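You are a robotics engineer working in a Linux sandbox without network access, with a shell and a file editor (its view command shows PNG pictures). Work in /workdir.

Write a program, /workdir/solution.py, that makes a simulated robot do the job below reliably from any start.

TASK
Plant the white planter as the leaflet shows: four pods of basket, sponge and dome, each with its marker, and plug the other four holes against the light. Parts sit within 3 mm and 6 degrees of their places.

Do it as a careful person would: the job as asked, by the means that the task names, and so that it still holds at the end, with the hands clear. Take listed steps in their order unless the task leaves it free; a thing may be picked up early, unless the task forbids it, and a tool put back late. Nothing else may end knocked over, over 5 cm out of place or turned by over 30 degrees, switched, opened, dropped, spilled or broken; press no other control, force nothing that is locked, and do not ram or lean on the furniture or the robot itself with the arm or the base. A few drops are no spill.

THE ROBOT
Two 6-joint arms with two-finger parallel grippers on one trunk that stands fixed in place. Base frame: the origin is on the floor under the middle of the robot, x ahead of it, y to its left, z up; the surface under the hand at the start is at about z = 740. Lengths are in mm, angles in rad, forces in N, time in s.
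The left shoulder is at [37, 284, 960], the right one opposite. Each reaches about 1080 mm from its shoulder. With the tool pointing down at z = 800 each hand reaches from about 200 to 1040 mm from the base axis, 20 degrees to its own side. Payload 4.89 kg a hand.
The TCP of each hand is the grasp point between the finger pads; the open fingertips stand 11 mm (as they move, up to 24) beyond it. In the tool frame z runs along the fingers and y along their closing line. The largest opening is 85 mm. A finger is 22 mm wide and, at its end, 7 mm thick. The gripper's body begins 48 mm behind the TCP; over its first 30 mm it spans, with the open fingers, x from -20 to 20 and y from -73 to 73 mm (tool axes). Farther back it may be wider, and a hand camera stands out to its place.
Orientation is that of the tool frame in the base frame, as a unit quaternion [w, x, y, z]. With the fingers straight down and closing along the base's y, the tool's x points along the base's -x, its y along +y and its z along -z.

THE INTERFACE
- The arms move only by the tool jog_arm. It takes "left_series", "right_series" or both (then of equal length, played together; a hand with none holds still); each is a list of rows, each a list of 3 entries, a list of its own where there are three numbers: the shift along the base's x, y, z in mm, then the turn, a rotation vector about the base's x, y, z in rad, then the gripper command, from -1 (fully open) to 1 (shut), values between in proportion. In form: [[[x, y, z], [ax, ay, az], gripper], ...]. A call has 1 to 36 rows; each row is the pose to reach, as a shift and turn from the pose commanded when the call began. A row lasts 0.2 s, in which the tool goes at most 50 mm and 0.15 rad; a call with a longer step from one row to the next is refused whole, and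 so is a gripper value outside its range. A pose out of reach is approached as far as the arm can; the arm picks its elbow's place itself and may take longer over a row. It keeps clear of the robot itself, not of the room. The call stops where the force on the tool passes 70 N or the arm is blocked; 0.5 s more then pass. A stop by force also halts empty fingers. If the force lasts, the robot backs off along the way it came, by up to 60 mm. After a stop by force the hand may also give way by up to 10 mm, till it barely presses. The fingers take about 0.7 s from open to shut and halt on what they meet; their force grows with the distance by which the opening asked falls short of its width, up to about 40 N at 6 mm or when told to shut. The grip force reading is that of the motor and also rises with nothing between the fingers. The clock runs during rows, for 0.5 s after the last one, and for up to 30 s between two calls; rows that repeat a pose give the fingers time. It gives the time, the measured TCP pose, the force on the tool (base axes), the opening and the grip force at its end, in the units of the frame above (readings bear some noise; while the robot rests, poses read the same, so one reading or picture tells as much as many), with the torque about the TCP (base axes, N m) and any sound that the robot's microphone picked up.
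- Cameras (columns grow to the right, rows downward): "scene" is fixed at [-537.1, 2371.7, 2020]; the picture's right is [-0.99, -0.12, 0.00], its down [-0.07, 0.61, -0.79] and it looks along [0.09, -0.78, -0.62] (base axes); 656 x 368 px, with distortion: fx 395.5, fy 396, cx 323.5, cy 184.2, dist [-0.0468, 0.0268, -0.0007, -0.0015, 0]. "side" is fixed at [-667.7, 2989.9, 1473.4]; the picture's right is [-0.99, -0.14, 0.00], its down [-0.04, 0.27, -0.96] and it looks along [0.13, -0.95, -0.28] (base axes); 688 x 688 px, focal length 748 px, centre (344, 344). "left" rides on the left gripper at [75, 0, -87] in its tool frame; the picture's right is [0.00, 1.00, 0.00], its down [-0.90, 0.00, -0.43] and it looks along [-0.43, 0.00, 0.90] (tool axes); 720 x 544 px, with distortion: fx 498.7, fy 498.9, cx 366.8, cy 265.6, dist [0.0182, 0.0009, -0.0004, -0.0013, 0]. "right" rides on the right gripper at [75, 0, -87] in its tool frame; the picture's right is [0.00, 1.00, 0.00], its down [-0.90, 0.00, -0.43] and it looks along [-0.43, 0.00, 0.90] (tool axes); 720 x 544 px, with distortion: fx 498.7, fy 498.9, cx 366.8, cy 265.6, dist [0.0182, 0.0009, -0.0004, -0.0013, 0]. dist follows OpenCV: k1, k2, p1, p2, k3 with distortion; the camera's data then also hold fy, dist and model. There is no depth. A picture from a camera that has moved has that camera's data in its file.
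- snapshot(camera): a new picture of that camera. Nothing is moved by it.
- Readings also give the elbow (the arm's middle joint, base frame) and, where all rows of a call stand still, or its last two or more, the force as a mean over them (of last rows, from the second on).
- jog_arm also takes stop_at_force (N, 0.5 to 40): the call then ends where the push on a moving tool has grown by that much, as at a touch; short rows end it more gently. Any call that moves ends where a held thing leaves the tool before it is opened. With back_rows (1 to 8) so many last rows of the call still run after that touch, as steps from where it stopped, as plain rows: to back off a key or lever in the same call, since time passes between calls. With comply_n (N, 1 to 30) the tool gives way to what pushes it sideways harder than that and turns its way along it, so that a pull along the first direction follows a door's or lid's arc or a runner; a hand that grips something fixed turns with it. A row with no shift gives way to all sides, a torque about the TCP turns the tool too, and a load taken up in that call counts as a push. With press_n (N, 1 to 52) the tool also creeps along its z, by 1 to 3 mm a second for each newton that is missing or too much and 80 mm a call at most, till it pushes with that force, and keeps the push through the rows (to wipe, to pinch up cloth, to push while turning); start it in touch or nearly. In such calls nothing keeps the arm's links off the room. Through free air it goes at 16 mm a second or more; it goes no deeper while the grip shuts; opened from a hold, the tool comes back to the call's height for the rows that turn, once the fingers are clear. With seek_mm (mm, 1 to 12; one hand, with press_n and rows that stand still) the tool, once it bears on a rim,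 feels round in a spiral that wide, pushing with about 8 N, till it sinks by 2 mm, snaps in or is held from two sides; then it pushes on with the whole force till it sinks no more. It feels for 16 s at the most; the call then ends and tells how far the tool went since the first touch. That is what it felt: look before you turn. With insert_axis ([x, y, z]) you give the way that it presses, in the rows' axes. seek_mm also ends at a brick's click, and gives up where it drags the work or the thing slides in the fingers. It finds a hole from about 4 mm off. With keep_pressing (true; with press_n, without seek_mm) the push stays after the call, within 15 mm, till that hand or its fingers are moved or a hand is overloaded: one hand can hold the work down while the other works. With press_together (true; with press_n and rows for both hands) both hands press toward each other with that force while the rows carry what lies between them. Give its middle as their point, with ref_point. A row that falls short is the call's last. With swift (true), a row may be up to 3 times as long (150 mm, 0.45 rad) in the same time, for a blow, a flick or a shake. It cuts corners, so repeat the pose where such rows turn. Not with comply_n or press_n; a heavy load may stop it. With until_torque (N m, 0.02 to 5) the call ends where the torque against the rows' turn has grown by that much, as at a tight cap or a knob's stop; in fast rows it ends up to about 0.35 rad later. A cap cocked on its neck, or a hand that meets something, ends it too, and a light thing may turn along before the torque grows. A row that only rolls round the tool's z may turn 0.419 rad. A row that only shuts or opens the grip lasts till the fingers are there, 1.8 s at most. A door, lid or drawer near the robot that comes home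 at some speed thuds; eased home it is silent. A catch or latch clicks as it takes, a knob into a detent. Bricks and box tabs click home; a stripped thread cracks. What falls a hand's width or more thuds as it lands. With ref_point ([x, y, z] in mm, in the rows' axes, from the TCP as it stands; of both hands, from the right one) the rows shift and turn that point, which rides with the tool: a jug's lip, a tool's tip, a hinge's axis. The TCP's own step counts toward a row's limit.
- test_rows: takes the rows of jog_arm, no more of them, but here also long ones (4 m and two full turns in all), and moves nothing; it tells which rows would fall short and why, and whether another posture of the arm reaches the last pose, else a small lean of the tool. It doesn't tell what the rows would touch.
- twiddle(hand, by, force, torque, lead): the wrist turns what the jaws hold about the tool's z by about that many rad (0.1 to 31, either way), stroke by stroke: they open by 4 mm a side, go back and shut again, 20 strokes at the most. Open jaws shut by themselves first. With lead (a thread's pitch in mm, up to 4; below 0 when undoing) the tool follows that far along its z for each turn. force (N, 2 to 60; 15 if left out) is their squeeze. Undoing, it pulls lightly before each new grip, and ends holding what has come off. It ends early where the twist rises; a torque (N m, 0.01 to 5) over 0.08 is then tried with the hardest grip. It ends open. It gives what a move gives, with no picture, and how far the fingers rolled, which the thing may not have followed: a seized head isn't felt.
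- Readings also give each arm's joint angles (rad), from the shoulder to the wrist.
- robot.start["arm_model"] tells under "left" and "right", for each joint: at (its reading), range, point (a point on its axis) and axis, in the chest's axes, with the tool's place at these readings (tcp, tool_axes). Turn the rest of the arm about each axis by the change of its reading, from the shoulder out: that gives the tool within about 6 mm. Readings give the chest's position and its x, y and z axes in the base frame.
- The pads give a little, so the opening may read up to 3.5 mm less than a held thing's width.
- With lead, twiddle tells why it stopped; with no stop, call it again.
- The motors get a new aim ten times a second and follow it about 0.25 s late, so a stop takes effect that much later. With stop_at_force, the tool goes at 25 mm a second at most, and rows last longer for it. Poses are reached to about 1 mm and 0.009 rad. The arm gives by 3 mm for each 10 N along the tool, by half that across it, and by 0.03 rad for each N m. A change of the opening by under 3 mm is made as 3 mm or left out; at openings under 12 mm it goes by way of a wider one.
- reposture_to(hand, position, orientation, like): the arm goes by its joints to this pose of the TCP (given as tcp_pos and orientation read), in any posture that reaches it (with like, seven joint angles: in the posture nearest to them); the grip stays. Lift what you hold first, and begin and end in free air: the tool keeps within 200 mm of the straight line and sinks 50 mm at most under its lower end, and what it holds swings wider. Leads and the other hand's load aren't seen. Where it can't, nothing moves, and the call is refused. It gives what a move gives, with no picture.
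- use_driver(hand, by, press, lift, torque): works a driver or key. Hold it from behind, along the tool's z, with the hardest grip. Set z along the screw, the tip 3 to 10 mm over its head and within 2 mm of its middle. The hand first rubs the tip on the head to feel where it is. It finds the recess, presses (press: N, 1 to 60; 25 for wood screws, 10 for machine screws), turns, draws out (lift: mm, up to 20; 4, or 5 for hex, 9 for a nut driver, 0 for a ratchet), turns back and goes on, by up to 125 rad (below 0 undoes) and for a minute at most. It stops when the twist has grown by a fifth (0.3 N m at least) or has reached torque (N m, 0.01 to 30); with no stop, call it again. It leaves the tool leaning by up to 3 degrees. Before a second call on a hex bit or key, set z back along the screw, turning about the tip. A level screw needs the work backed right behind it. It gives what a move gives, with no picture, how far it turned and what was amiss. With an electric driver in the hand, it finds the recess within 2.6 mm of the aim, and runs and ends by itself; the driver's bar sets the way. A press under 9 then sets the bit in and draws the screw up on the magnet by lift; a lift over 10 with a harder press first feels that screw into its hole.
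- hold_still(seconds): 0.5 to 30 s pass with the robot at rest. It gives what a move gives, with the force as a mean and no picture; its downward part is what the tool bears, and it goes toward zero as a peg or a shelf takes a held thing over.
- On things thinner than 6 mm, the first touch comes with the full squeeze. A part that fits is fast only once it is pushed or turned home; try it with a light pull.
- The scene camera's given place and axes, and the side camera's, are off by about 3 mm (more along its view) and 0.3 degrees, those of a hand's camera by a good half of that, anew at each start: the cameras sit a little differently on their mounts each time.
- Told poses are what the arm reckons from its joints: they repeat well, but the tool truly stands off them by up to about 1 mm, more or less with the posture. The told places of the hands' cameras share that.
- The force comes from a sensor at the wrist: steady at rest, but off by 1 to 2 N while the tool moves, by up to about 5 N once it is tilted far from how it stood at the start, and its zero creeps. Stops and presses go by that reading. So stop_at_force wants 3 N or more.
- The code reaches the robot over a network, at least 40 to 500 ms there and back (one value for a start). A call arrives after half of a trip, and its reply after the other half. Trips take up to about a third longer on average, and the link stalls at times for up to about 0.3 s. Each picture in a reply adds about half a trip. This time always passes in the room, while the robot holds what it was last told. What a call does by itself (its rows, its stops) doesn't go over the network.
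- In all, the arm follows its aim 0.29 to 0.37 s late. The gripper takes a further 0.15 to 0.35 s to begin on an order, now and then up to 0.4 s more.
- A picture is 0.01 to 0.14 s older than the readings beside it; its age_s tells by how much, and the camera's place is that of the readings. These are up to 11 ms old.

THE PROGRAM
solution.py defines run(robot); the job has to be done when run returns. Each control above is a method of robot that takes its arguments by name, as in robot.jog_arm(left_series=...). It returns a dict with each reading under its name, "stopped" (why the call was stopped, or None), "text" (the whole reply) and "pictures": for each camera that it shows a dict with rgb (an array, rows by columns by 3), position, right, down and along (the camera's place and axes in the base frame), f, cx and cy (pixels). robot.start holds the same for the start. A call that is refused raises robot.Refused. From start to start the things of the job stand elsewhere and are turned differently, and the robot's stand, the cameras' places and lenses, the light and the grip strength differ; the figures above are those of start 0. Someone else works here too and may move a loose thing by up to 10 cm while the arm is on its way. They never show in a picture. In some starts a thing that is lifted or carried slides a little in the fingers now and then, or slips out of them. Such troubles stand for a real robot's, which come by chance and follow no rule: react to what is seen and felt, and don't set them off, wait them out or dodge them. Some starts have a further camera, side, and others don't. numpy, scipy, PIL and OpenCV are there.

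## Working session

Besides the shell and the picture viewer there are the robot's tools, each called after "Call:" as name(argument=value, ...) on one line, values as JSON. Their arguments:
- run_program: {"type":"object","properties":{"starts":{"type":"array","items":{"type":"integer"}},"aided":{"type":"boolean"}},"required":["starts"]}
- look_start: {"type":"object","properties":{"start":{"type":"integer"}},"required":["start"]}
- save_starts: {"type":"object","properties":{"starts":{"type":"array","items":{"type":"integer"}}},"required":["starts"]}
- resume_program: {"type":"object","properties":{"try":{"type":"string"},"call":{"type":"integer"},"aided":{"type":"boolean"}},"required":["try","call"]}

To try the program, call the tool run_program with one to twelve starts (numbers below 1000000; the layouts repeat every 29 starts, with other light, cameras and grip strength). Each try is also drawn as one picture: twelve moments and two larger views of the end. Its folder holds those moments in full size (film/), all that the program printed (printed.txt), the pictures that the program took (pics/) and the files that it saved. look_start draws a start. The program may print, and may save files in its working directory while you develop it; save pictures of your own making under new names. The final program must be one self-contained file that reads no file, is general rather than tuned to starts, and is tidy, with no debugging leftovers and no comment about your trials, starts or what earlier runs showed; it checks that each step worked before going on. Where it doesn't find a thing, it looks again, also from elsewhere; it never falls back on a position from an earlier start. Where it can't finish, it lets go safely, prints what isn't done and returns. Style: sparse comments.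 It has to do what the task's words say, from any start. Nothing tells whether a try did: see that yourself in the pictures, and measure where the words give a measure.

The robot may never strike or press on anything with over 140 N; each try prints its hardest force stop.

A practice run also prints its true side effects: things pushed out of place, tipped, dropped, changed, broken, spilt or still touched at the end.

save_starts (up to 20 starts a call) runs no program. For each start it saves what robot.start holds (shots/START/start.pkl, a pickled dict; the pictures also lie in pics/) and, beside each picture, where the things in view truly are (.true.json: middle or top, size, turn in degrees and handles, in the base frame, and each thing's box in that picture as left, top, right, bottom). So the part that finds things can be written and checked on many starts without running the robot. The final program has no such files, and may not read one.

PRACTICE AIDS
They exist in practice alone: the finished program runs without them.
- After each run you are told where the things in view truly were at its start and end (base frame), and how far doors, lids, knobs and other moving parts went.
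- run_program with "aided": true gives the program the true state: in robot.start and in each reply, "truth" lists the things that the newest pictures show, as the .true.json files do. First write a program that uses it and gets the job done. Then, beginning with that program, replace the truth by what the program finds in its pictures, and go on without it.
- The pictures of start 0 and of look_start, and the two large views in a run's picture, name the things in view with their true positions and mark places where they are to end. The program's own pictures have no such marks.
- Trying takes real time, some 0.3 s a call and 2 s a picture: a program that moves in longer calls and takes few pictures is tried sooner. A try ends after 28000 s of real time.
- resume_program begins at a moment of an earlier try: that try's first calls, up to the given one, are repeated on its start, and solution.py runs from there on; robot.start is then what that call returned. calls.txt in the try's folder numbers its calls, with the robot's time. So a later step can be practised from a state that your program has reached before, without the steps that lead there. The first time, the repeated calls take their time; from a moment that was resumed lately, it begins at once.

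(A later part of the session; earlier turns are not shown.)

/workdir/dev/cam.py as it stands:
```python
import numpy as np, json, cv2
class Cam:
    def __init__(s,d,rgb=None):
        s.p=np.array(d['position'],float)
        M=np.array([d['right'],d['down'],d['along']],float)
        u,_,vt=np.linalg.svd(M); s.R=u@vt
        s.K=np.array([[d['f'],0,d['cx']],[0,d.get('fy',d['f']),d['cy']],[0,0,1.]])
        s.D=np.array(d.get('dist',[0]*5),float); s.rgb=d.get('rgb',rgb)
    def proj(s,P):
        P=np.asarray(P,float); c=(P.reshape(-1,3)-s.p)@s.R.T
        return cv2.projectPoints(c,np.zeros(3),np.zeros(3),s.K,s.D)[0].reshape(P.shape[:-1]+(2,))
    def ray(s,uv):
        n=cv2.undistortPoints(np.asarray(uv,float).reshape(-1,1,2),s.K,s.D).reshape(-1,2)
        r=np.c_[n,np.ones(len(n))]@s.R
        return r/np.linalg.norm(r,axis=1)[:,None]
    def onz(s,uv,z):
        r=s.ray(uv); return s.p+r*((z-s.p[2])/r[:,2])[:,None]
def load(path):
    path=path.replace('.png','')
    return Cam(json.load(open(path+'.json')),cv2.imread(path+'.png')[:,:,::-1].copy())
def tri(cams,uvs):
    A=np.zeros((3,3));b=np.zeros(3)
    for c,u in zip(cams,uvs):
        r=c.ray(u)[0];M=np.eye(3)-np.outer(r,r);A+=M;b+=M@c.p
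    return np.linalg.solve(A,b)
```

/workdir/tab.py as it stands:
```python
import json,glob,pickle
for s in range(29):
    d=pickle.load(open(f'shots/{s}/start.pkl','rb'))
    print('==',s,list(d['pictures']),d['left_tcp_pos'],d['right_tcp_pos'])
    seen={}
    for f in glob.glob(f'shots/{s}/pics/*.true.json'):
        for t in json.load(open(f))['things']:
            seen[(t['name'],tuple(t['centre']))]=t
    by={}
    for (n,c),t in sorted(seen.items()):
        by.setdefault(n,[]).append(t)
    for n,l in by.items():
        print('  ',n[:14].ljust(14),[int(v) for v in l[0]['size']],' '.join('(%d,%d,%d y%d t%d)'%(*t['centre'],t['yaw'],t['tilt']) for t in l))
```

```bash
cd /workdir; ls runs/005_start0/pics/*left.png; python3 -c "
import cv2,glob,numpy as np
f=sorted(glob.glob('runs/005_start0/pics/0*left.png'))[1:]
im=[cv2.imread(x)[:400][::-1,::-1] for x in f]
cv2.imwrite('pics/leaf.png',np.vstack([np.hstack([im[0],im[3]]),np.hstack([im[6],im[4]])]))
"; cd dev; python3 -c "
from cam import *
a=load('../shots/0/pics/000_right')
print(a.onz([[105,0],[210,540]],740))
a=load('../runs/004_start0/pics/018_right')
print(a.onz([[235,50],[235,0]],0),a.onz([[0,100],[700,102]],740))
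"
```

```text
runs/005_start0/pics/000_left.png
runs/005_start0/pics/005_left.png
runs/005_start0/pics/007_left.png
runs/005_start0/pics/009_left.png
runs/005_start0/pics/012_left.png
runs/005_start0/pics/014_left.png
runs/005_start0/pics/016_left.png
runs/005_start0/pics/019_left.png
runs/005_start0/pics/021_left.png
[[ 545.89229973 -601.63431792  740.        ]
 [1106.84339033 -605.67494524  740.        ]]
[[ 100.92492159 -590.34730932    0.        ]
 [  -8.00411707 -589.38707788    0.        ]] [[ 451.01675424 -568.78515412  740.        ]
 [ 452.22142771  -54.67269958  740.        ]]
```

View /workdir/pics/leaf.png

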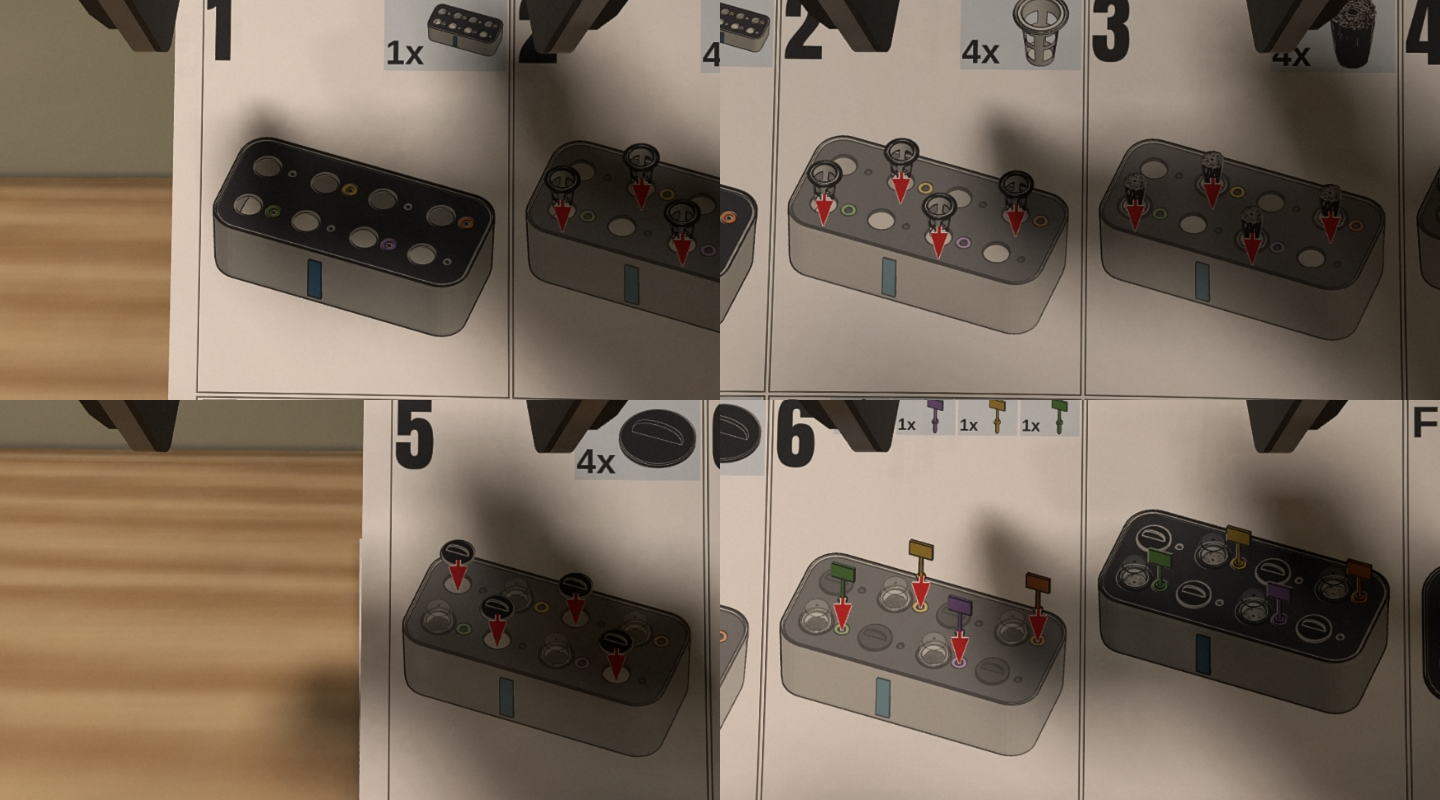

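View /workdir/runs/005_start0/film.png

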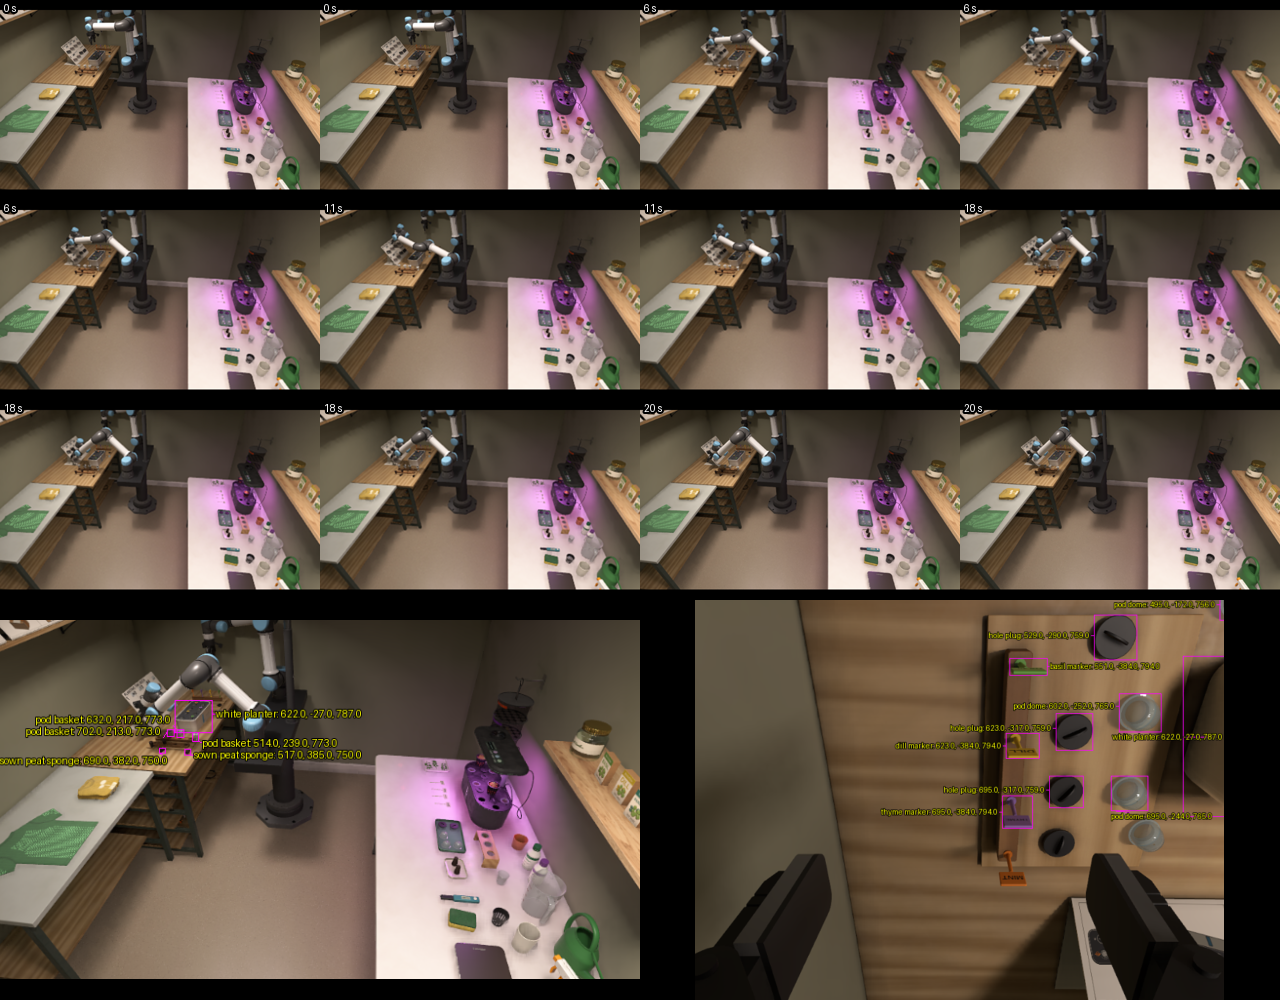

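```bash
cd /workdir
cd dev; python3 -c "
from cam import *
np.set_printoptions(precision=1,suppress=True)
a=load('../shots/0/pics/000_left')
print(a.onz([[224,237],[184,236],[132,232],[91,231],[39,227],[229,305],[193,306],[143,303],[105,302],[56,301],[18,299]],835))
a=load('../runs/004_start0/pics/011_left')
print(a.onz([[563,78],[496,78],[408,72],[339,72],[250,65],[180,65],[86,58],[15,58]],835))
print(a.onz([[374,72],[442,72],[320,72],[360,72],[488,78],[505,78]],835))
"; cd ..; python3 -c "
import cv2,numpy as np
a=cv2.imread('shots/1/pics/000_right.png')[200:380,480:720][::-1,::-1]
b=cv2.imread('runs/004_start0/pics/011_left.png')[240:420,40:280][::-1,::-1]
cv2.imwrite('pics/a.png',cv2.resize(np.hstack([a,b]),None,fx=3,fy=3,interpolation=cv2.INTER_CUBIC))"
```

```text
[[595.3  94.6 835. ]
 [594.5  63.3 835. ]
 [591.2  23.4 835. ]
 [590.4  -8.1 835. ]
 [587.2 -47.1 835. ]
 [657.1  91.1 835. ]
 [658.1  60.8 835. ]
 [655.1  19.6 835. ]
 [654.1 -11.6 835. ]
 [653.  -51.7 835. ]
 [651.1 -82.2 835. ]]
[[ 658.4   90.7  835. ]
 [ 658.1   59.9  835. ]
 [ 655.    19.3  835. ]
 [ 654.9  -12.1  835. ]
 [ 651.6  -51.9  835. ]
 [ 651.6  -83.2  835. ]
 [ 648.6 -123.5  835. ]
 [ 648.8 -154.5  835. ]]
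[[654.9   3.8 835. ]
 [655.1  34.8 835. ]
 [654.9 -20.7 835. ]
 [654.9  -2.6 835. ]
 [658.1  56.2 835. ]
 [658.2  64.1 835. ]]
```

View /workdir/pics/a.png

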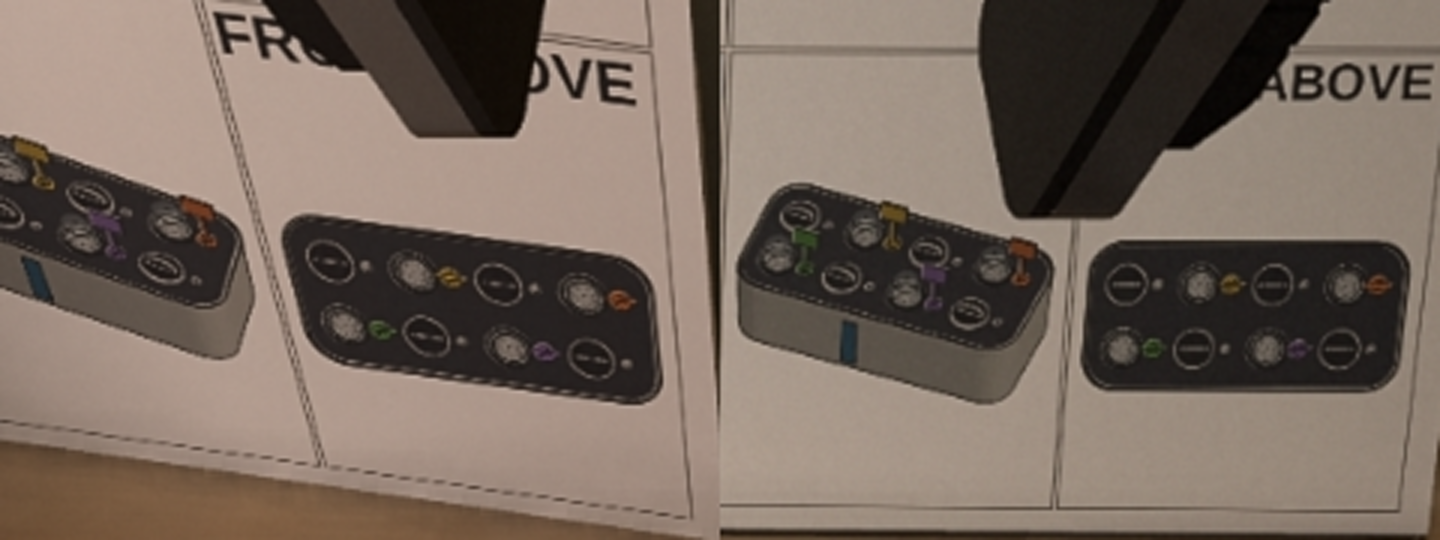

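```bash
cd /workdir; cat > dev/exbase.py <<'E'
import numpy as np, pickle
from scipy.spatial.transform import Rotation as Rot
np.set_printoptions(precision=1,suppress=True)
def q2R(q): return Rot.from_quat([q[1],q[2],q[3],q[0]]).as_matrix()
DOWN=np.array([[-1.,0,0],[0,1,0],[0,0,-1]])
def rz(a): return Rot.from_euler('z',a,degrees=True).as_matrix()
def tool(yaw=0,pitch=0,roll=0):
    return rz(yaw)@Rot.from_euler('y',pitch,degrees=True).as_matrix()@Rot.from_euler('x',roll,degrees=True).as_matrix()@DOWN
CAM=np.array([75,0,-87.]); ALONG=np.array([-.4304,0,.9026])
def G(w): return float(np.clip(1-2*w/85,-1,1))
class H:
    def __init__(s,robot,h):
        s.r=robot; s.h=h; s.o=robot.start
        s.p=np.array(s.o[h+'_tcp_pos']); s.R=q2R(s.o[h+'_orientation']); s.w=85
        if s.o[h+'_grip_width']<80: s.w=s.o[h+'_grip_width']-(4 if s.o[h+'_gripper_force']>5 else 0)
    def go(s,p=None,R=None,w=None,step=45,hold=1,q=False,**kw):
        h=s.h
        p=s.p if p is None else np.array(p,float); R=s.R if R is None else R
        if w is not None: s.w=w
        d=p-s.p; rv=Rot.from_matrix(R@s.R.T).as_rotvec()
        n=int(max(np.linalg.norm(d)/step,np.linalg.norm(rv)/.14))+1
        rows=[[(d*(i+1)/n).tolist(),(rv*(i+1)/n).tolist(),G(s.w)] for i in range(n)]
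        rows+=[rows[-1]]*hold
        o=s.r.jog_arm(**{h+'_series':rows},**kw); s.o=o
        m=np.array(o[h+'_tcp_pos']); s.m=m
        s.p=p; s.R=R
        if o['stopped'] or np.linalg.norm(m-p)>6 or 'press_n' in kw:
            s.p=m; s.R=q2R(o[h+'_orientation'])
        if not q: print(h[0],p,m,'w',o[h+'_grip_width'],o[h+'_gripper_force'],'F',o[h+'_force'],o['stopped'] or '',[l for l in o['text'].split('\n') if 'sound' in l or 'heard' in l])
        return o
    def by(s,d,**kw): return s.go(s.p+np.array(d,float),**kw)
    def snap(s): return s.r.snapshot(camera=s.h)
    def look(s,t,dist,R,up=0):
        a=R@(ALONG*np.cos(np.radians(up))+np.array([.9026,0,.4304])*np.sin(np.radians(up)))
        s.go(np.array(t)-a*dist-R@CAM,R,q=True); return s.snap()
E
cat > dev/e.py <<'E'
def run(robot):
    L=H(robot,'left'); R=H(robot,'right')
    L.go([600,480,900],tool())
    for w in (0,25,42,60,85):
        L.go([600,480,780],w=w,hold=4,q=True); L.by([0,0,-35],stop_at_force=4,step=3); robot.hold_still(seconds=1)
    print(L.o['text'])
    L.go([600,480,900])
    L.go([632,217,900],tool(0),w=56)
    L.go([632,217,810],hold=2); L.snap()
    L.go(w=36,hold=4); L.snap()
    L.go([632,217,1000]); L.go([620,40,1050],tool(0))
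    R.go([620,-300,1050],tool(0),w=85)
    Rr=tool(90,-64.5)
    print(robot.test_rows(right_series=[[[0,0,0],Rot.from_matrix(Rr@R.R.T).as_rotvec().tolist(),-1]])['text'])
    R.look([620,40,1015],160,Rr,10)
    print(R.o['text'])
    L.go(R=tool(0,0,-45)); R.snap()
    L.go(R=tool(0,0,0))
    R.go([620,-300,1050],tool(0))
    L.go([595.3,94.6,950]); L.go([595.3,94.6,875]); L.snap()
    L.by([0,0,-35],stop_at_force=5,step=2); L.snap()
    L.go(w=56,hold=4); L.by([0,0,80]); L.snap()
    L.look([595,94,835],150,tool(0,25.5),10)
    L.look([595,94,835],170,tool(0,-35),10)
E
cat dev/exbase.py dev/e.py > solution.py
```

```text
(no output)
```

Call:
run_program(starts=[0])

```text
start 0: the program ran to its end; ended at 74 s after 44 calls; force stops 0; side effects: none; picture: runs/006_start0/film.png
truly, at the start (base frame, mm): white planter middle [622.0, -27.0, 787.0], turned -92.0 degrees; pod basket middle [514.0, 239.0, 773.0], turned -110.0 degrees; sown peat sponge middle [517.0, 385.0, 750.0], turned 177.0 degrees; pod dome middle [495.0, -172.0, 756.0], turned 31.0 degrees; hole plug middle [529.0, -290.0, 759.0], turned 65.0 degrees; basil marker middle [551.0, -384.0, 794.0], turned -90.0 degrees; pod basket middle [632.0, 217.0, 773.0], turned -109.0 degrees; sown peat sponge middle [690.0, 382.0, 750.0], turned -22.0 degrees; pod dome middle [602.0, -252.0, 765.0], turned 154.0 degrees; hole plug middle [623.0, -317.0, 759.0], turned -65.0 degrees; dill marker middle [623.0, -384.0, 794.0], turned -90.0 degrees; pod basket middle [702.0, 213.0, 773.0], turned -102.0 degrees; sown peat sponge middle [695.0, 326.0, 768.0], turned -90.0 degrees; pod dome middle [695.0, -244.0, 765.0], turned -90.0 degrees; hole plug middle [695.0, -317.0,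 759.0], turned -40.0 degrees; thyme marker middle [695.0, -384.0, 794.0], turned -90.0 degrees
truly, at the end (base frame, mm): white planter middle [622.0, -27.0, 787.0], turned -92.0 degrees; pod basket middle [514.0, 239.0, 773.0], turned -110.0 degrees; sown peat sponge middle [517.0, 385.0, 750.0], turned 177.0 degrees; pod dome middle [495.0, -172.0, 756.0], turned 31.0 degrees; hole plug middle [529.0, -290.0, 759.0], turned 65.0 degrees; basil marker middle [551.0, -384.0, 794.0], turned -90.0 degrees; pod basket middle [595.0, 93.0, 810.0], turned -107.0 degrees; sown peat sponge middle [690.0, 382.0, 750.0], turned -22.0 degrees; pod dome middle [602.0, -252.0, 765.0], turned 154.0 degrees; hole plug middle [623.0, -317.0, 759.0], turned -65.0 degrees; dill marker middle [623.0, -384.0, 794.0], turned -90.0 degrees; pod basket middle [702.0, 213.0, 773.0], turned -102.0 degrees; sown peat sponge middle [695.0, 326.0, 768.0], turned -90.0 degrees; pod dome middle [695.0, -244.0, 765.0], turned -90.0 degrees; hole plug middle [695.0, -317.0, 759.0], turned -40.0 degrees; thyme marker middle [695.0, -384.0, 794.0], turned -90.0 degrees
232]
right_elbow: [138.1, -431.0, 1378.0]
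left joints allow a turn about the tool's z of: [2.618, -3.316]
chest position: [-0.1, 0.2, 960.0]
chest axes: [[1.0, 0.0, 0.0], [0.0, 1.0, 0.0], [0.0, 0.0, 1.0]]
stopped in row 12 (left hand): the force on the tool changed by as much as was asked; the commanded pose now lies on the row's line, as far along as the tool got
l [600. 480. 900.] [599.7 479.7 900.1] w 84.9 0.0 F [-0.3, -0.2, -1.1]  []
l [632. 217. 900.] [631.5 216.5 900. ] w 56.1 0.1 F [-0.6, 0.1, -0.3]  []
l [632. 217. 810.] [631.9 217.1 809.9] w 56.1 0.0 F [-0.6, 0.0, 0.1]  []
l [632. 217. 810.] [631.9 217.1 810.2] w 39.6 19.0 F [-0.6, -0.2, 0.2]  []
l [ 632.  217. 1000.] [ 631.7  217.2 1000.4] w 39.6 18.8 F [-0.4, 0.2, -1.2]  []
l [ 620.   40. 1050.] [ 619.6   39.6 1050. ] w 39.6 18.9 F [0.0, 0.3, 0.0]  []
r [ 620. -300. 1050.] [ 619.8 -299.9 1050.1] w 85.2 0.1 F [0.4, -0.4, -1.5]  []
every row is in reach
time: 50.4
left_tcp_pos: [619.7, 40.0, 1050.0]
left_orientation: [0.0, 0.0, 1.0, -0.001]
left_force: [-0.2, -0.2, -0.5]
left_torque: [0.02, -0.03, 0.02]
left_grip_width: 39.6
left_gripper_force: 19.4
left_joint angles: [0.396, 0.424, 0.0, 1.288, 1.714, 1.569, 0.396]
left_elbow: [219.2, 346.2, 1347.0]
right_tcp_pos: [619.6, -6.6, 1073.1]
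right_orientation: [-0.379, 0.598, -0.597, -0.377]
right_force: [-1.6, 1.4, 4.5]
right_torque: [-0.67, -0.22, -0.25]
right_grip_width: 85.2
right_gripper_force: 0.2
right_joint angles: [0.106, 0.349, 0.0, 1.772, 2.347, 0.456, -1.323]
right_elbow: [204.0, -397.1, 1358.9]
right joints allow a turn about the tool's z of: [4.363, -1.745]
chest position: [-0.1, 0.2, 960.0]
chest axes: [[1.0, 0.0001, 0.0], [-0.0001, 1.0, 0.0], [0.0, 0.0, 1.0]]
l [ 620.   40. 1050.] [ 619.9   39.7 1050.4] w 39.6 19.3 F [-0.2, 0.5, -0.5]  []
l [ 620.   40. 1050.] [ 620.    40.1 1051.1] w 39.6 19.1 F [-0.7, 0.0, -0.1]  []
r [ 620. -300. 1050.] [ 620.1 -300.  1050.1] w 85.2 0.0 F [-0.5, 0.0, -0.4]  []
l [595.3  94.6 950. ] [594.6  95.  950. ] w 39.6 19.8 F [-0.2, 0.0, -0.2]  []
l [595.3  94.6 875. ] [595.4  94.5 875.1] w 39.6 18.8 F [-0.4, -0.1, 0.0]  []
l [595.3  94.6 840. ] [595.8  94.4 854.9] w 39.6 19.4 F [-0.4, -0.4, 0.4] stopped in row 14 (left hand): the force on the tool changed by as much as was asked; the commanded pose now lies on the row's line, as far along as the tool got []
l [595.8  94.4 854.9] [595.8  94.4 855.1] w 56.1 0.1 F [-0.7, -0.4, -0.1]  []
l [595.8  94.4 934.9] [595.4  94.6 934.7] w 56.1 0.2 F [-0.2, -0.2, -1.1]  []
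```

```bash
cd /workdir; cat > dev/mont.py <<'E'
import cv2,glob,sys,numpy as np
# usage: mont.py run cols scale [first last] [x0 y0 x1 y1]
run=glob.glob(f'/workdir/runs/{sys.argv[1]}*')[0]; cols=int(sys.argv[2]); sc=float(sys.argv[3])
f=[x for x in sorted(glob.glob(run+'/pics/*.png')) if not x.split('/')[-1].startswith('000')]
if len(sys.argv)>4:
    a=sys.argv[4]
    f=[f[int(i)] for i in a.split(',')] if ':' not in a else f[int(a.split(':')[0]):int(a.split(':')[1])]
box=[int(v) for v in sys.argv[5:9]] if len(sys.argv)>5 else [0,0,720,544]
im=[]
for x in f:
    a=cv2.imread(x)[box[1]:box[3],box[0]:box[2]]
    a=cv2.resize(a,None,fx=sc,fy=sc,interpolation=cv2.INTER_AREA if sc<1 else cv2.INTER_CUBIC)
    cv2.putText(a,x.split('/')[-1][:-4],(3,13),0,.45,(0,255,0),1); im.append(a)
while len(im)%cols: im.append(im[0]*0)
cv2.imwrite('/workdir/pics/m.png',np.vstack([np.hstack(im[i:i+cols]) for i in range(0,len(im),cols)]))
E
python3 dev/mont.py 006 3 0.7; grep "^l \[600. 480. 745" runs/006_start0/printed.txt | cut -c1-100
```

```text
l [600. 480. 745.] [599.6 480.4 764.1] w 0.0 22.4 F [-0.1, 0.3, 0.9] stopped in row 8 (left hand): t
l [600. 480. 745.] [600.4 479.3 764. ] w 24.9 0.2 F [-0.4, -0.4, 1.1] stopped in row 8 (left hand): 
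l [600. 480. 745.] [600.  480.2 762.5] w 42.0 0.1 F [-0.2, 0.0, 0.9] stopped in row 8 (left hand): t
l [600. 480. 745.] [600.3 480.5 759.2] w 60.0 0.0 F [0.0, -0.6, 1.3] stopped in row 10 (left hand): 
l [600. 480. 745.] [599.7 479.7 751.1] w 85.2 0.7 F [-0.7, -0.1, 1.1] stopped in row 12 (left hand):
```

View /workdir/pics/m.png

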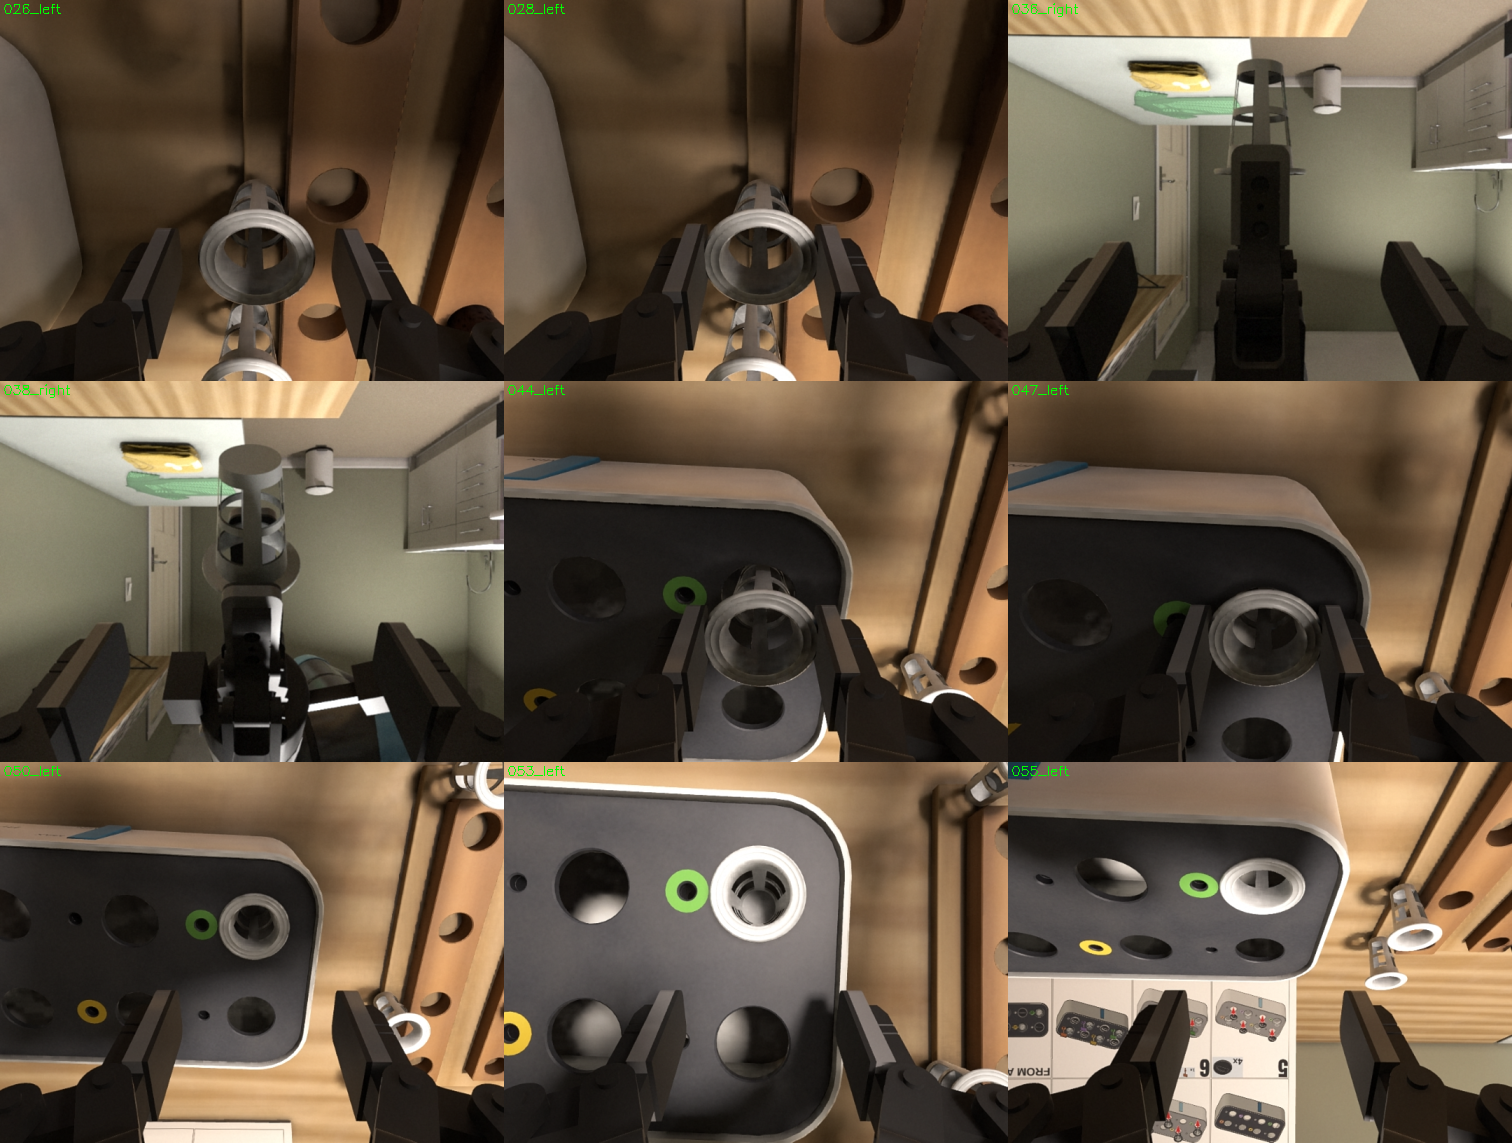

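```bash
cd /workdir
cat > dev/e.py <<'E'
def run(robot):
    L=H(robot,'left'); R=H(robot,'right')
    def showL():
        L.go([620,40,1050],tool(-90)); R.look([620,40,1020],190,tool(90,-64.5),10)
        R.go([620,-300,1050],tool(0))
    def showR():
        R.go([620,-60,1050],tool(90)); L.look([620,-60,1020],190,tool(-90,-64.5),10)
        R.go(R=tool(90,-40)); L.snap(); R.go(R=tool(90,40)); L.snap(); R.go(R=tool(90))
        L.go([620,300,1050],tool(0))
    L.go([600,200,1000],tool()); L.go([695,326,900],w=45)
    L.go([695,326,800],hold=2); L.go(w=21,hold=4); L.snap(); L.by([0,0,200])
    showL()
    L.go([595.3,93.5,950],tool(0)); L.go([595.3,93.5,875]); L.by([0,0,-35],stop_at_force=4,step=2); L.snap()
    L.go(w=40,hold=4); L.by([0,0,80]);L.look([595,94,835],150,tool(0,25.5),10)
    L.go([620,300,1050],tool(0),w=85)
    R.go([602,-252,900],tool(0),w=56); R.go([602,-252,780],hold=2); R.go(w=30,hold=4); R.snap(); R.by([0,0,200])
    showR()
    R.go([595.3,93.5,950],tool(0)); R.go([595.3,93.5,880]); R.by([0,0,-35],stop_at_force=4,step=2); R.snap()
    R.go(w=50,hold=4); R.by([0,0,80]); R.look([595,94,835],150,tool(0,25.5),10)
    R.go([623,-317,1000],tool(-65),w=25); R.go([623,-317,782],hold=2); R.go(w=0,hold=4); R.snap(); R.by([0,0,200])
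    showR()
    R.go([657.3,91,950],tool(-92)); R.go([657.3,91,880]); R.by([0,0,-35],stop_at_force=4,step=2); R.snap()
    R.go(w=20,hold=4); R.by([0,0,80]); R.look([657,91,835],150,tool(0,25.5),10)
    R.go([551,-384,1000],tool(90),w=25); R.go([551,-384,840],hold=2); R.go(w=0,hold=4); R.snap(); R.by([0,0,160])
    showR()
    R.go([594.5,63,1000],tool(88)); R.go([594.5,63,950]); R.snap(); R.by([0,0,-55],stop_at_force=4,step=2); R.snap()
    R.go(w=20,hold=4); R.by([0,0,80]); R.look([595,63,835],250,tool(0,-20),10)
E
cat dev/exbase.py dev/e.py > solution.py
```

```text
(no output)
```

Call:
resume_program(try="runs/006_start0", call=44)

```text
start 0: the program ran to its end; ended at 241 s after 86 calls; force stops 0; side effects: pl dome broken; picture: runs/007_start0/film.png
truly, at the start (base frame, mm): white planter middle [622.0, -27.0, 787.0], turned -92.0 degrees; pod basket middle [514.0, 239.0, 773.0], turned -110.0 degrees; sown peat sponge middle [517.0, 385.0, 750.0], turned 177.0 degrees; pod dome middle [495.0, -172.0, 756.0], turned 31.0 degrees; hole plug middle [529.0, -290.0, 759.0], turned 65.0 degrees; basil marker middle [551.0, -384.0, 794.0], turned -90.0 degrees; pod basket middle [632.0, 217.0, 773.0], turned -109.0 degrees; sown peat sponge middle [690.0, 382.0, 750.0], turned -22.0 degrees; pod dome middle [602.0, -252.0, 765.0], turned 154.0 degrees; hole plug middle [623.0, -317.0, 759.0], turned -65.0 degrees; dill marker middle [623.0, -384.0, 794.0], turned -90.0 degrees; pod basket middle [702.0, 213.0, 773.0], turned -102.0 degrees; sown peat sponge middle [695.0, 326.0, 768.0], turned -90.0 degrees; pod dome middle [695.0, -244.0, 765.0], turned -90.0 degrees; hole plug middle [695.0, -317.0, 759.0], turned -40.0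 degrees; thyme marker middle [695.0, -384.0, 794.0], turned -90.0 degrees
truly, at the end (base frame, mm): white planter middle [622.0, -27.0, 787.0], turned -92.0 degrees; pod basket middle [514.0, 239.0, 773.0], turned -110.0 degrees; sown peat sponge middle [517.0, 385.0, 750.0], turned 177.0 degrees; pod dome middle [495.0, -172.0, 756.0], turned 31.0 degrees; basil marker middle [552.0, -384.0, 794.0], turned -93.0 degrees; pod basket middle [596.0, 93.0, 810.0], turned -106.0 degrees; sown peat sponge middle [690.0, 382.0, 750.0], turned -22.0 degrees; pod dome middle [597.0, 95.0, 844.0], turned 154.0 degrees; hole plug middle [660.0, 90.0, 835.0], turned -157.0 degrees; dill marker middle [623.0, -384.0, 794.0], turned -90.0 degrees; pod basket middle [702.0, 213.0, 773.0], turned -102.0 degrees; sown peat sponge middle [596.0, 94.0, 807.0], turned -102.0 degrees; thyme marker middle [695.0, -384.0, 794.0], turned -90.0 degrees; pod basket middle [787.0, 216.0, 773.0], turned 63.0 degrees; sown peat sponge middle [771.0, 355.0, 768.0], turned 139.0 degrees; pod dome middle [752.0, -212.0, 765.0], turned -13.0 degrees
 0.1 F [0.9, -0.1, -1.5]  []
r [ 623. -317. 1000.] [ 622.7 -317.4  999.7] w 25.2 0.1 F [0.1, -0.3, -0.7]  []
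r [ 623. -317.  782.] [ 622.9 -317.3  782.4] w 25.2 0.1 F [1.1, -0.2, 0.2]  []
r [ 623. -317.  782.] [ 622.9 -317.3  782.6] w 2.4 34.2 F [1.1, -0.2, 1.9]  []
r [ 623. -317.  982.] [ 622.2 -317.3  982.1] w 2.4 33.5 F [0.2, 0.3, -0.9]  []
r [ 620.  -60. 1050.] [ 619.6  -60.3 1049.7] w 2.4 33.9 F [0.3, -0.5, -0.7]  []
r [ 620.  -60. 1050.] [ 619.6  -60.5 1050. ] w 2.4 33.6 F [-0.2, 0.8, 2.2]  []
r [ 620.  -60. 1050.] [ 619.5  -61.  1052.4] w 2.4 33.7 F [-4.1, -5.2, 1.5]  []
r [ 620.  -60. 1050.] [ 619.5  -60.  1049.9] w 2.4 34.2 F [0.3, 0.6, -0.7]  []
l [ 620.  300. 1050.] [ 619.1  300.3 1050.5] w 85.2 0.0 F [-0.3, -0.1, 0.1]  []
r [657.3  91.  950. ] [643.2  37.4 985.9] w 2.4 33.7 F [0.5, -0.7, -1.3]  []
r [657.3  91.  880. ] [656.8  90.9 880.1] w 2.4 34.3 F [0.0, -0.6, 0.1]  []
r [657.3  91.  845. ] [657.3  91.4 865.2] w 2.4 33.7 F [0.7, -0.3, -0.6] stopped in row 11 (right hand): the force on the tool changed by as much as was asked; the commanded pose now lies on the row's line, as far along as the tool got []
r [657.3  91.4 865.2] [657.3  91.4 865.3] w 20.1 0.1 F [0.3, -0.1, -1.5]  []
r [657.3  91.4 945.2] [657.   91.2 944.6] w 20.1 0.1 F [0.0, -0.3, -1.9]  []
r [ 551. -384. 1000.] [ 551.4 -384.4 1000.1] w 24.9 0.1 F [0.0, -0.3, -0.7]  []
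r [ 551. -384.  840.] [ 551.5 -384.9  840. ] w 24.9 0.0 F [0.6, -0.8, -0.9]  []
r [ 551. -384.  840.] [ 551.4 -384.9  840.1] w 2.7 34.5 F [0.7, -0.9, -1.0]  []
r [ 551. -384. 1000.] [ 551.1 -384.4  997.3] w 0.0 32.3 F [0.4, 0.0, -1.5] stopped in row 5 (right hand): the held thing left the tool; the commanded pose is now the measured one []
r [ 620.  -60. 1050.] [ 619.2  -59.8 1050.4] w 0.0 31.7 F [0.5, -0.2, -0.8]  []
r [ 620.  -60. 1050.] [ 619.9  -59.7 1050. ] w 0.0 32.4 F [0.0, 0.6, 3.0]  []
r [ 620.  -60. 1050.] [ 620.7  -60.4 1052.3] w 0.0 32.4 F [1.5, -3.7, -1.0]  []
r [ 620.  -60. 1050.] [ 620.   -59.9 1049.9] w 0.0 33.0 F [0.2, 0.3, -1.5]  []
l [ 620.  300. 1050.] [ 618.9  300.6 1050.9] w 85.2 0.0 F [-0.4, -0.1, 0.1]  []
r [ 594.5   63.  1000. ] [ 594.6   62.7 1000.1] w 0.0 32.1 F [0.5, -0.4, -0.3]  []
r [594.5  63.  950. ] [594.5  62.8 949.8] w 0.0 32.5 F [0.9, 0.0, -0.5]  []
r [594.5  63.  895. ] [594.4  63.  895. ] w 0.0 32.5 F [-0.4, -0.2, -0.5]  []
r [594.5  63.  895. ] [594.3  63.  895.2] w 20.1 0.1 F [-0.2, -0.3, -0.5]  []
r [594.5  63.  975. ] [594.3  62.9 974.8] w 20.1 0.0 F [0.3, 0.1, -1.1]  []
```

```bash
cd /workdir; head -32 runs/007_start0/printed.txt | cut -c1-110; python3 dev/mont.py 007 6 0.7 0:30 180 60 540 480
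```

```text
l [ 600.  200. 1000.] [ 600.2  200.2 1001.3] w 56.1 0.1 F [-0.6, -0.3, -0.5]  []
l [695. 326. 900.] [695.1 326.2 900.4] w 45.3 0.0 F [-0.4, -0.3, -0.4]  []
l [695. 326. 800.] [695.5 326.1 800.2] w 45.3 0.1 F [-0.3, -0.1, 0.3]  []
l [695. 326. 800.] [695.5 326.1 800.7] w 23.7 5.4 F [-0.5, 0.0, 0.6] stopped in row 5 (left hand): the held th
l [ 695.5  326.1 1000.7] [ 695.4  325.9 1000.8] w 22.8 6.8 F [-0.2, 0.3, -1.0]  []
l [ 620.   40. 1050.] [ 620.    39.8 1049.7] w 22.8 6.3 F [-0.3, 0.7, -0.5]  []
r [ 620. -300. 1050.] [ 619.7 -299.9 1050.6] w 85.2 0.1 F [0.5, 0.0, -0.5]  []
l [595.3  93.5 950. ] [595.5  93.6 950.3] w 22.8 6.3 F [-0.2, -0.1, -0.1]  []
l [595.3  93.5 875. ] [595.   93.2 875.1] w 22.8 5.8 F [-0.3, -0.2, 0.0]  []
l [595.3  93.5 840. ] [595.3  93.1 858.5] w 22.8 6.4 F [-0.4, 0.1, 0.6] stopped in row 12 (left hand): the for
l [595.3  93.1 858.5] [595.3  93.1 858.5] w 39.6 0.1 F [-0.1, 0.1, 0.2]  []
l [595.3  93.1 938.5] [594.9  93.3 938.6] w 39.6 0.1 F [-0.2, 0.3, -0.8]  []
l [ 620.  300. 1050.] [ 619.4  300.7 1049.8] w 85.2 0.0 F [0.0, -0.3, -0.4]  []
r [ 602. -252.  900.] [ 601.6 -251.1  900.4] w 56.4 0.0 F [0.2, 0.3, -0.1]  []
r [ 602. -252.  780.] [ 601.7 -251.6  780.6] w 56.1 0.0 F [0.5, -0.2, -0.9]  []
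r [ 602. -252.  780.] [ 601.7 -251.5  780.7] w 30.0 0.0 F [0.4, -0.2, -0.6] stopped in row 5 (right hand): the
r [ 601.7 -251.5  980.7] [ 601.7 -251.6  981. ] w 30.3 0.3 F [0.9, -0.5, -1.6]  []
r [ 620.  -60. 1050.] [ 619.9  -60.  1050.2] w 30.3 0.4 F [0.4, -0.7, -0.6]  []
r [ 620.  -60. 1050.] [ 619.7  -59.9 1050.3] w 30.3 0.2 F [-0.5, 0.5, 3.0]  []
r [ 620.  -60. 1050.] [ 620.3  -60.5 1052.3] w 30.3 0.4 F [-0.2, -1.9, -0.7]  []
r [ 620.  -60. 1050.] [ 619.9  -59.6 1050. ] w 30.3 0.8 F [-0.1, 0.0, -0.7]  []
l [ 620.  300. 1050.] [ 618.9  300.6 1049.8] w 85.2 0.1 F [-0.8, -0.1, -0.2]  []
r [595.3  93.5 950. ] [595.2  94.2 949.8] w 30.3 1.0 F [0.6, 0.0, -0.4]  []
r [595.3  93.5 880. ] [595.5  93.6 879.4] w 30.3 0.3 F [-0.4, 0.4, -0.2]  []
r [595.3  93.5 845. ] [595.6  93.8 858.6] w 30.3 0.9 F [0.5, -1.1, 0.4] stopped in row 14 (right hand): the fo
r [595.6  93.8 858.6] [595.6  93.8 858.7] w 50.4 0.0 F [0.5, -0.8, -0.4]  []
r [595.6  93.8 938.6] [595.4  93.7 938.6] w 50.4 0.1 F [0.9, -0.1, -1.5]  []
r [ 623. -317. 1000.] [ 622.7 -317.4  999.7] w 25.2 0.1 F [0.1, -0.3, -0.7]  []
r [ 623. -317.  782.] [ 622.9 -317.3  782.4] w 25.2 0.1 F [1.1, -0.2, 0.2]  []
r [ 623. -317.  782.] [ 622.9 -317.3  782.6] w 2.4 34.2 F [1.1, -0.2, 1.9]  []
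r [ 623. -317.  982.] [ 622.2 -317.3  982.1] w 2.4 33.5 F [0.2, 0.3, -0.9]  []
r [ 620.  -60. 1050.] [ 619.6  -60.3 1049.7] w 2.4 33.9 F [0.3, -0.5, -0.7]  []
```

View /workdir/pics/m.png

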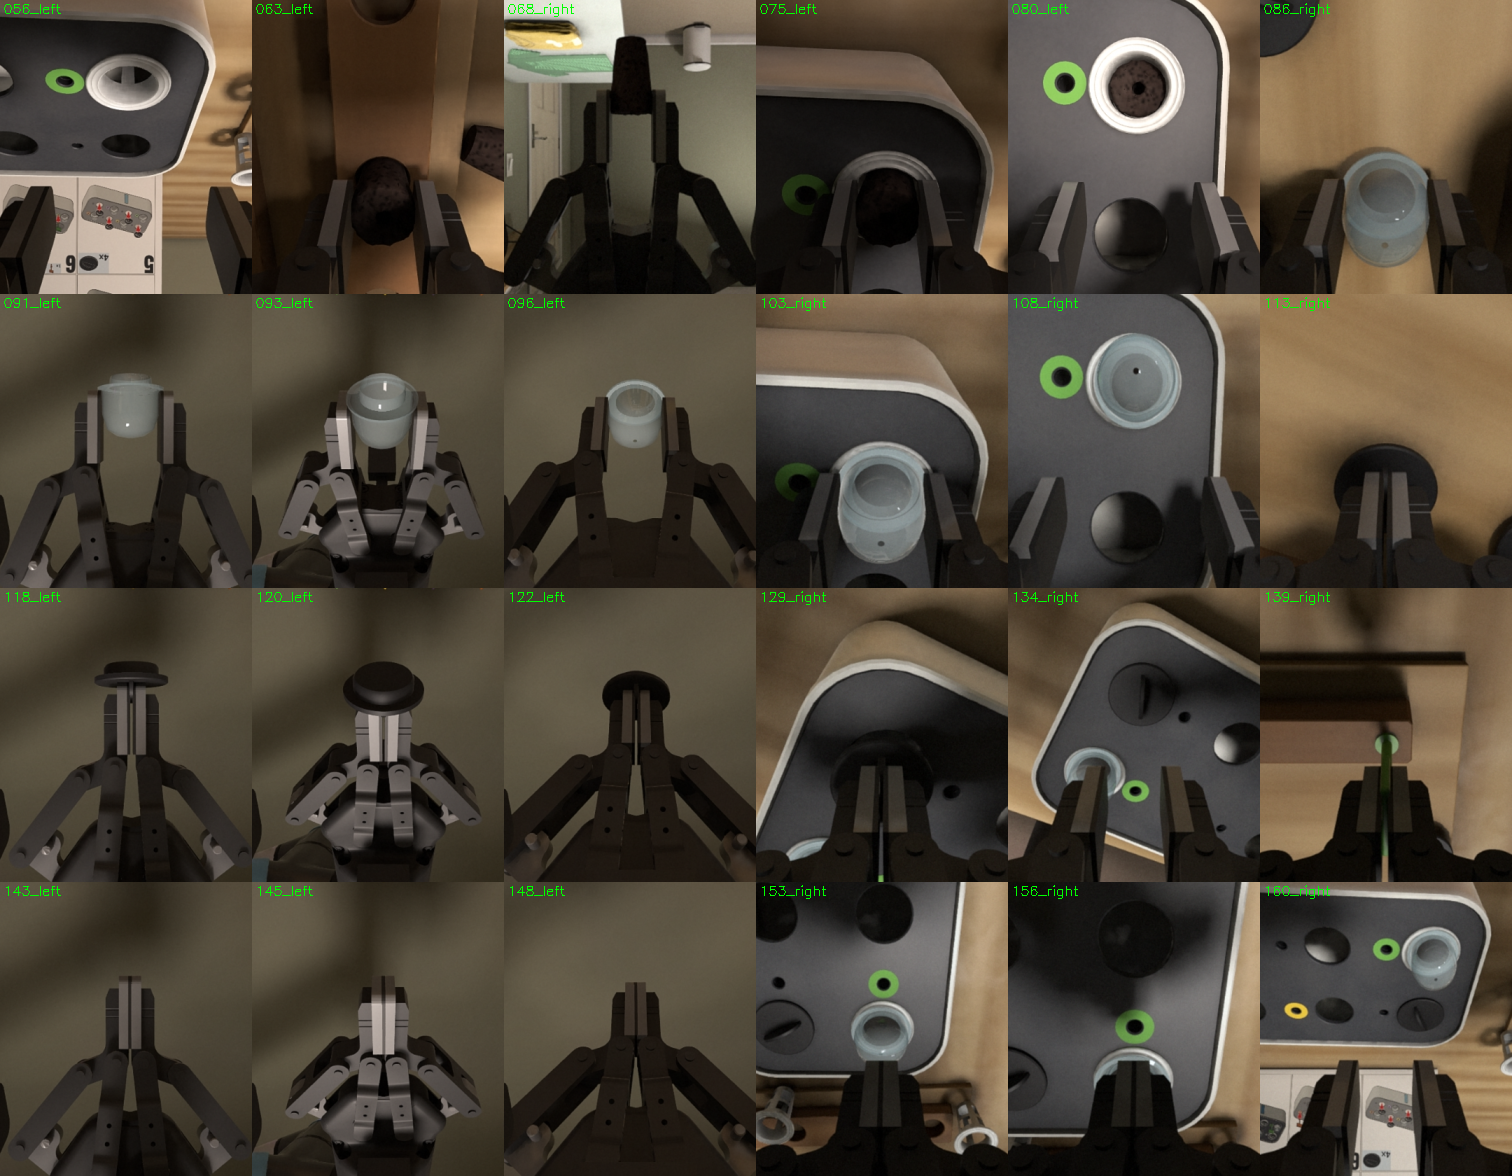

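```bash
cd /workdir/dev; cat > prof.py <<'E'
from cam import *
def rect(path,y,x0,z0,half=30,s=8,gain=1):
    c=load(path)
    xs=x0+(np.arange(2*half*s)/s-half); zs=z0-(np.arange(2*half*s)/s-half)
    X,Z=np.meshgrid(xs,zs); uv=c.proj(np.stack([X,X*0+y,Z],-1)).astype(np.float32)
    a=cv2.remap(c.rgb,uv[...,0],uv[...,1],cv2.INTER_CUBIC).astype(float)
    a=np.clip(255*(a/255*gain)**.6,0,255).astype(np.uint8)[:,:,::-1].copy()
    for k in range(-half,half+1,5):
        i=(k+half)*s
        cv2.line(a,(i,0),(i,12),(0,255,0)); cv2.line(a,(0,i),(12,i),(0,255,0))
        cv2.putText(a,str(k),(i-8,24),0,.35,(0,255,0)); cv2.putText(a,str(-k),(14,i+4),0,.35,(0,255,0))
        for j in range(-half,half+1,5): cv2.circle(a,(i,(j+half)*s),1,(0,0,255),-1)
    return a
r='../runs/007_start0/pics/'
cv2.imwrite('../pics/a.png',np.vstack([np.hstack([rect('../runs/006_start0/pics/036_right',40,620,1015),rect(r+'068_right',40,620,1020,gain=2)]),np.hstack([rect(r+'091_left',-60,620,1035,gain=1.5),rect(r+'118_left',-60,620,1030,gain=2)])]))
E
python3 prof.py
```

```text
(no output)
```

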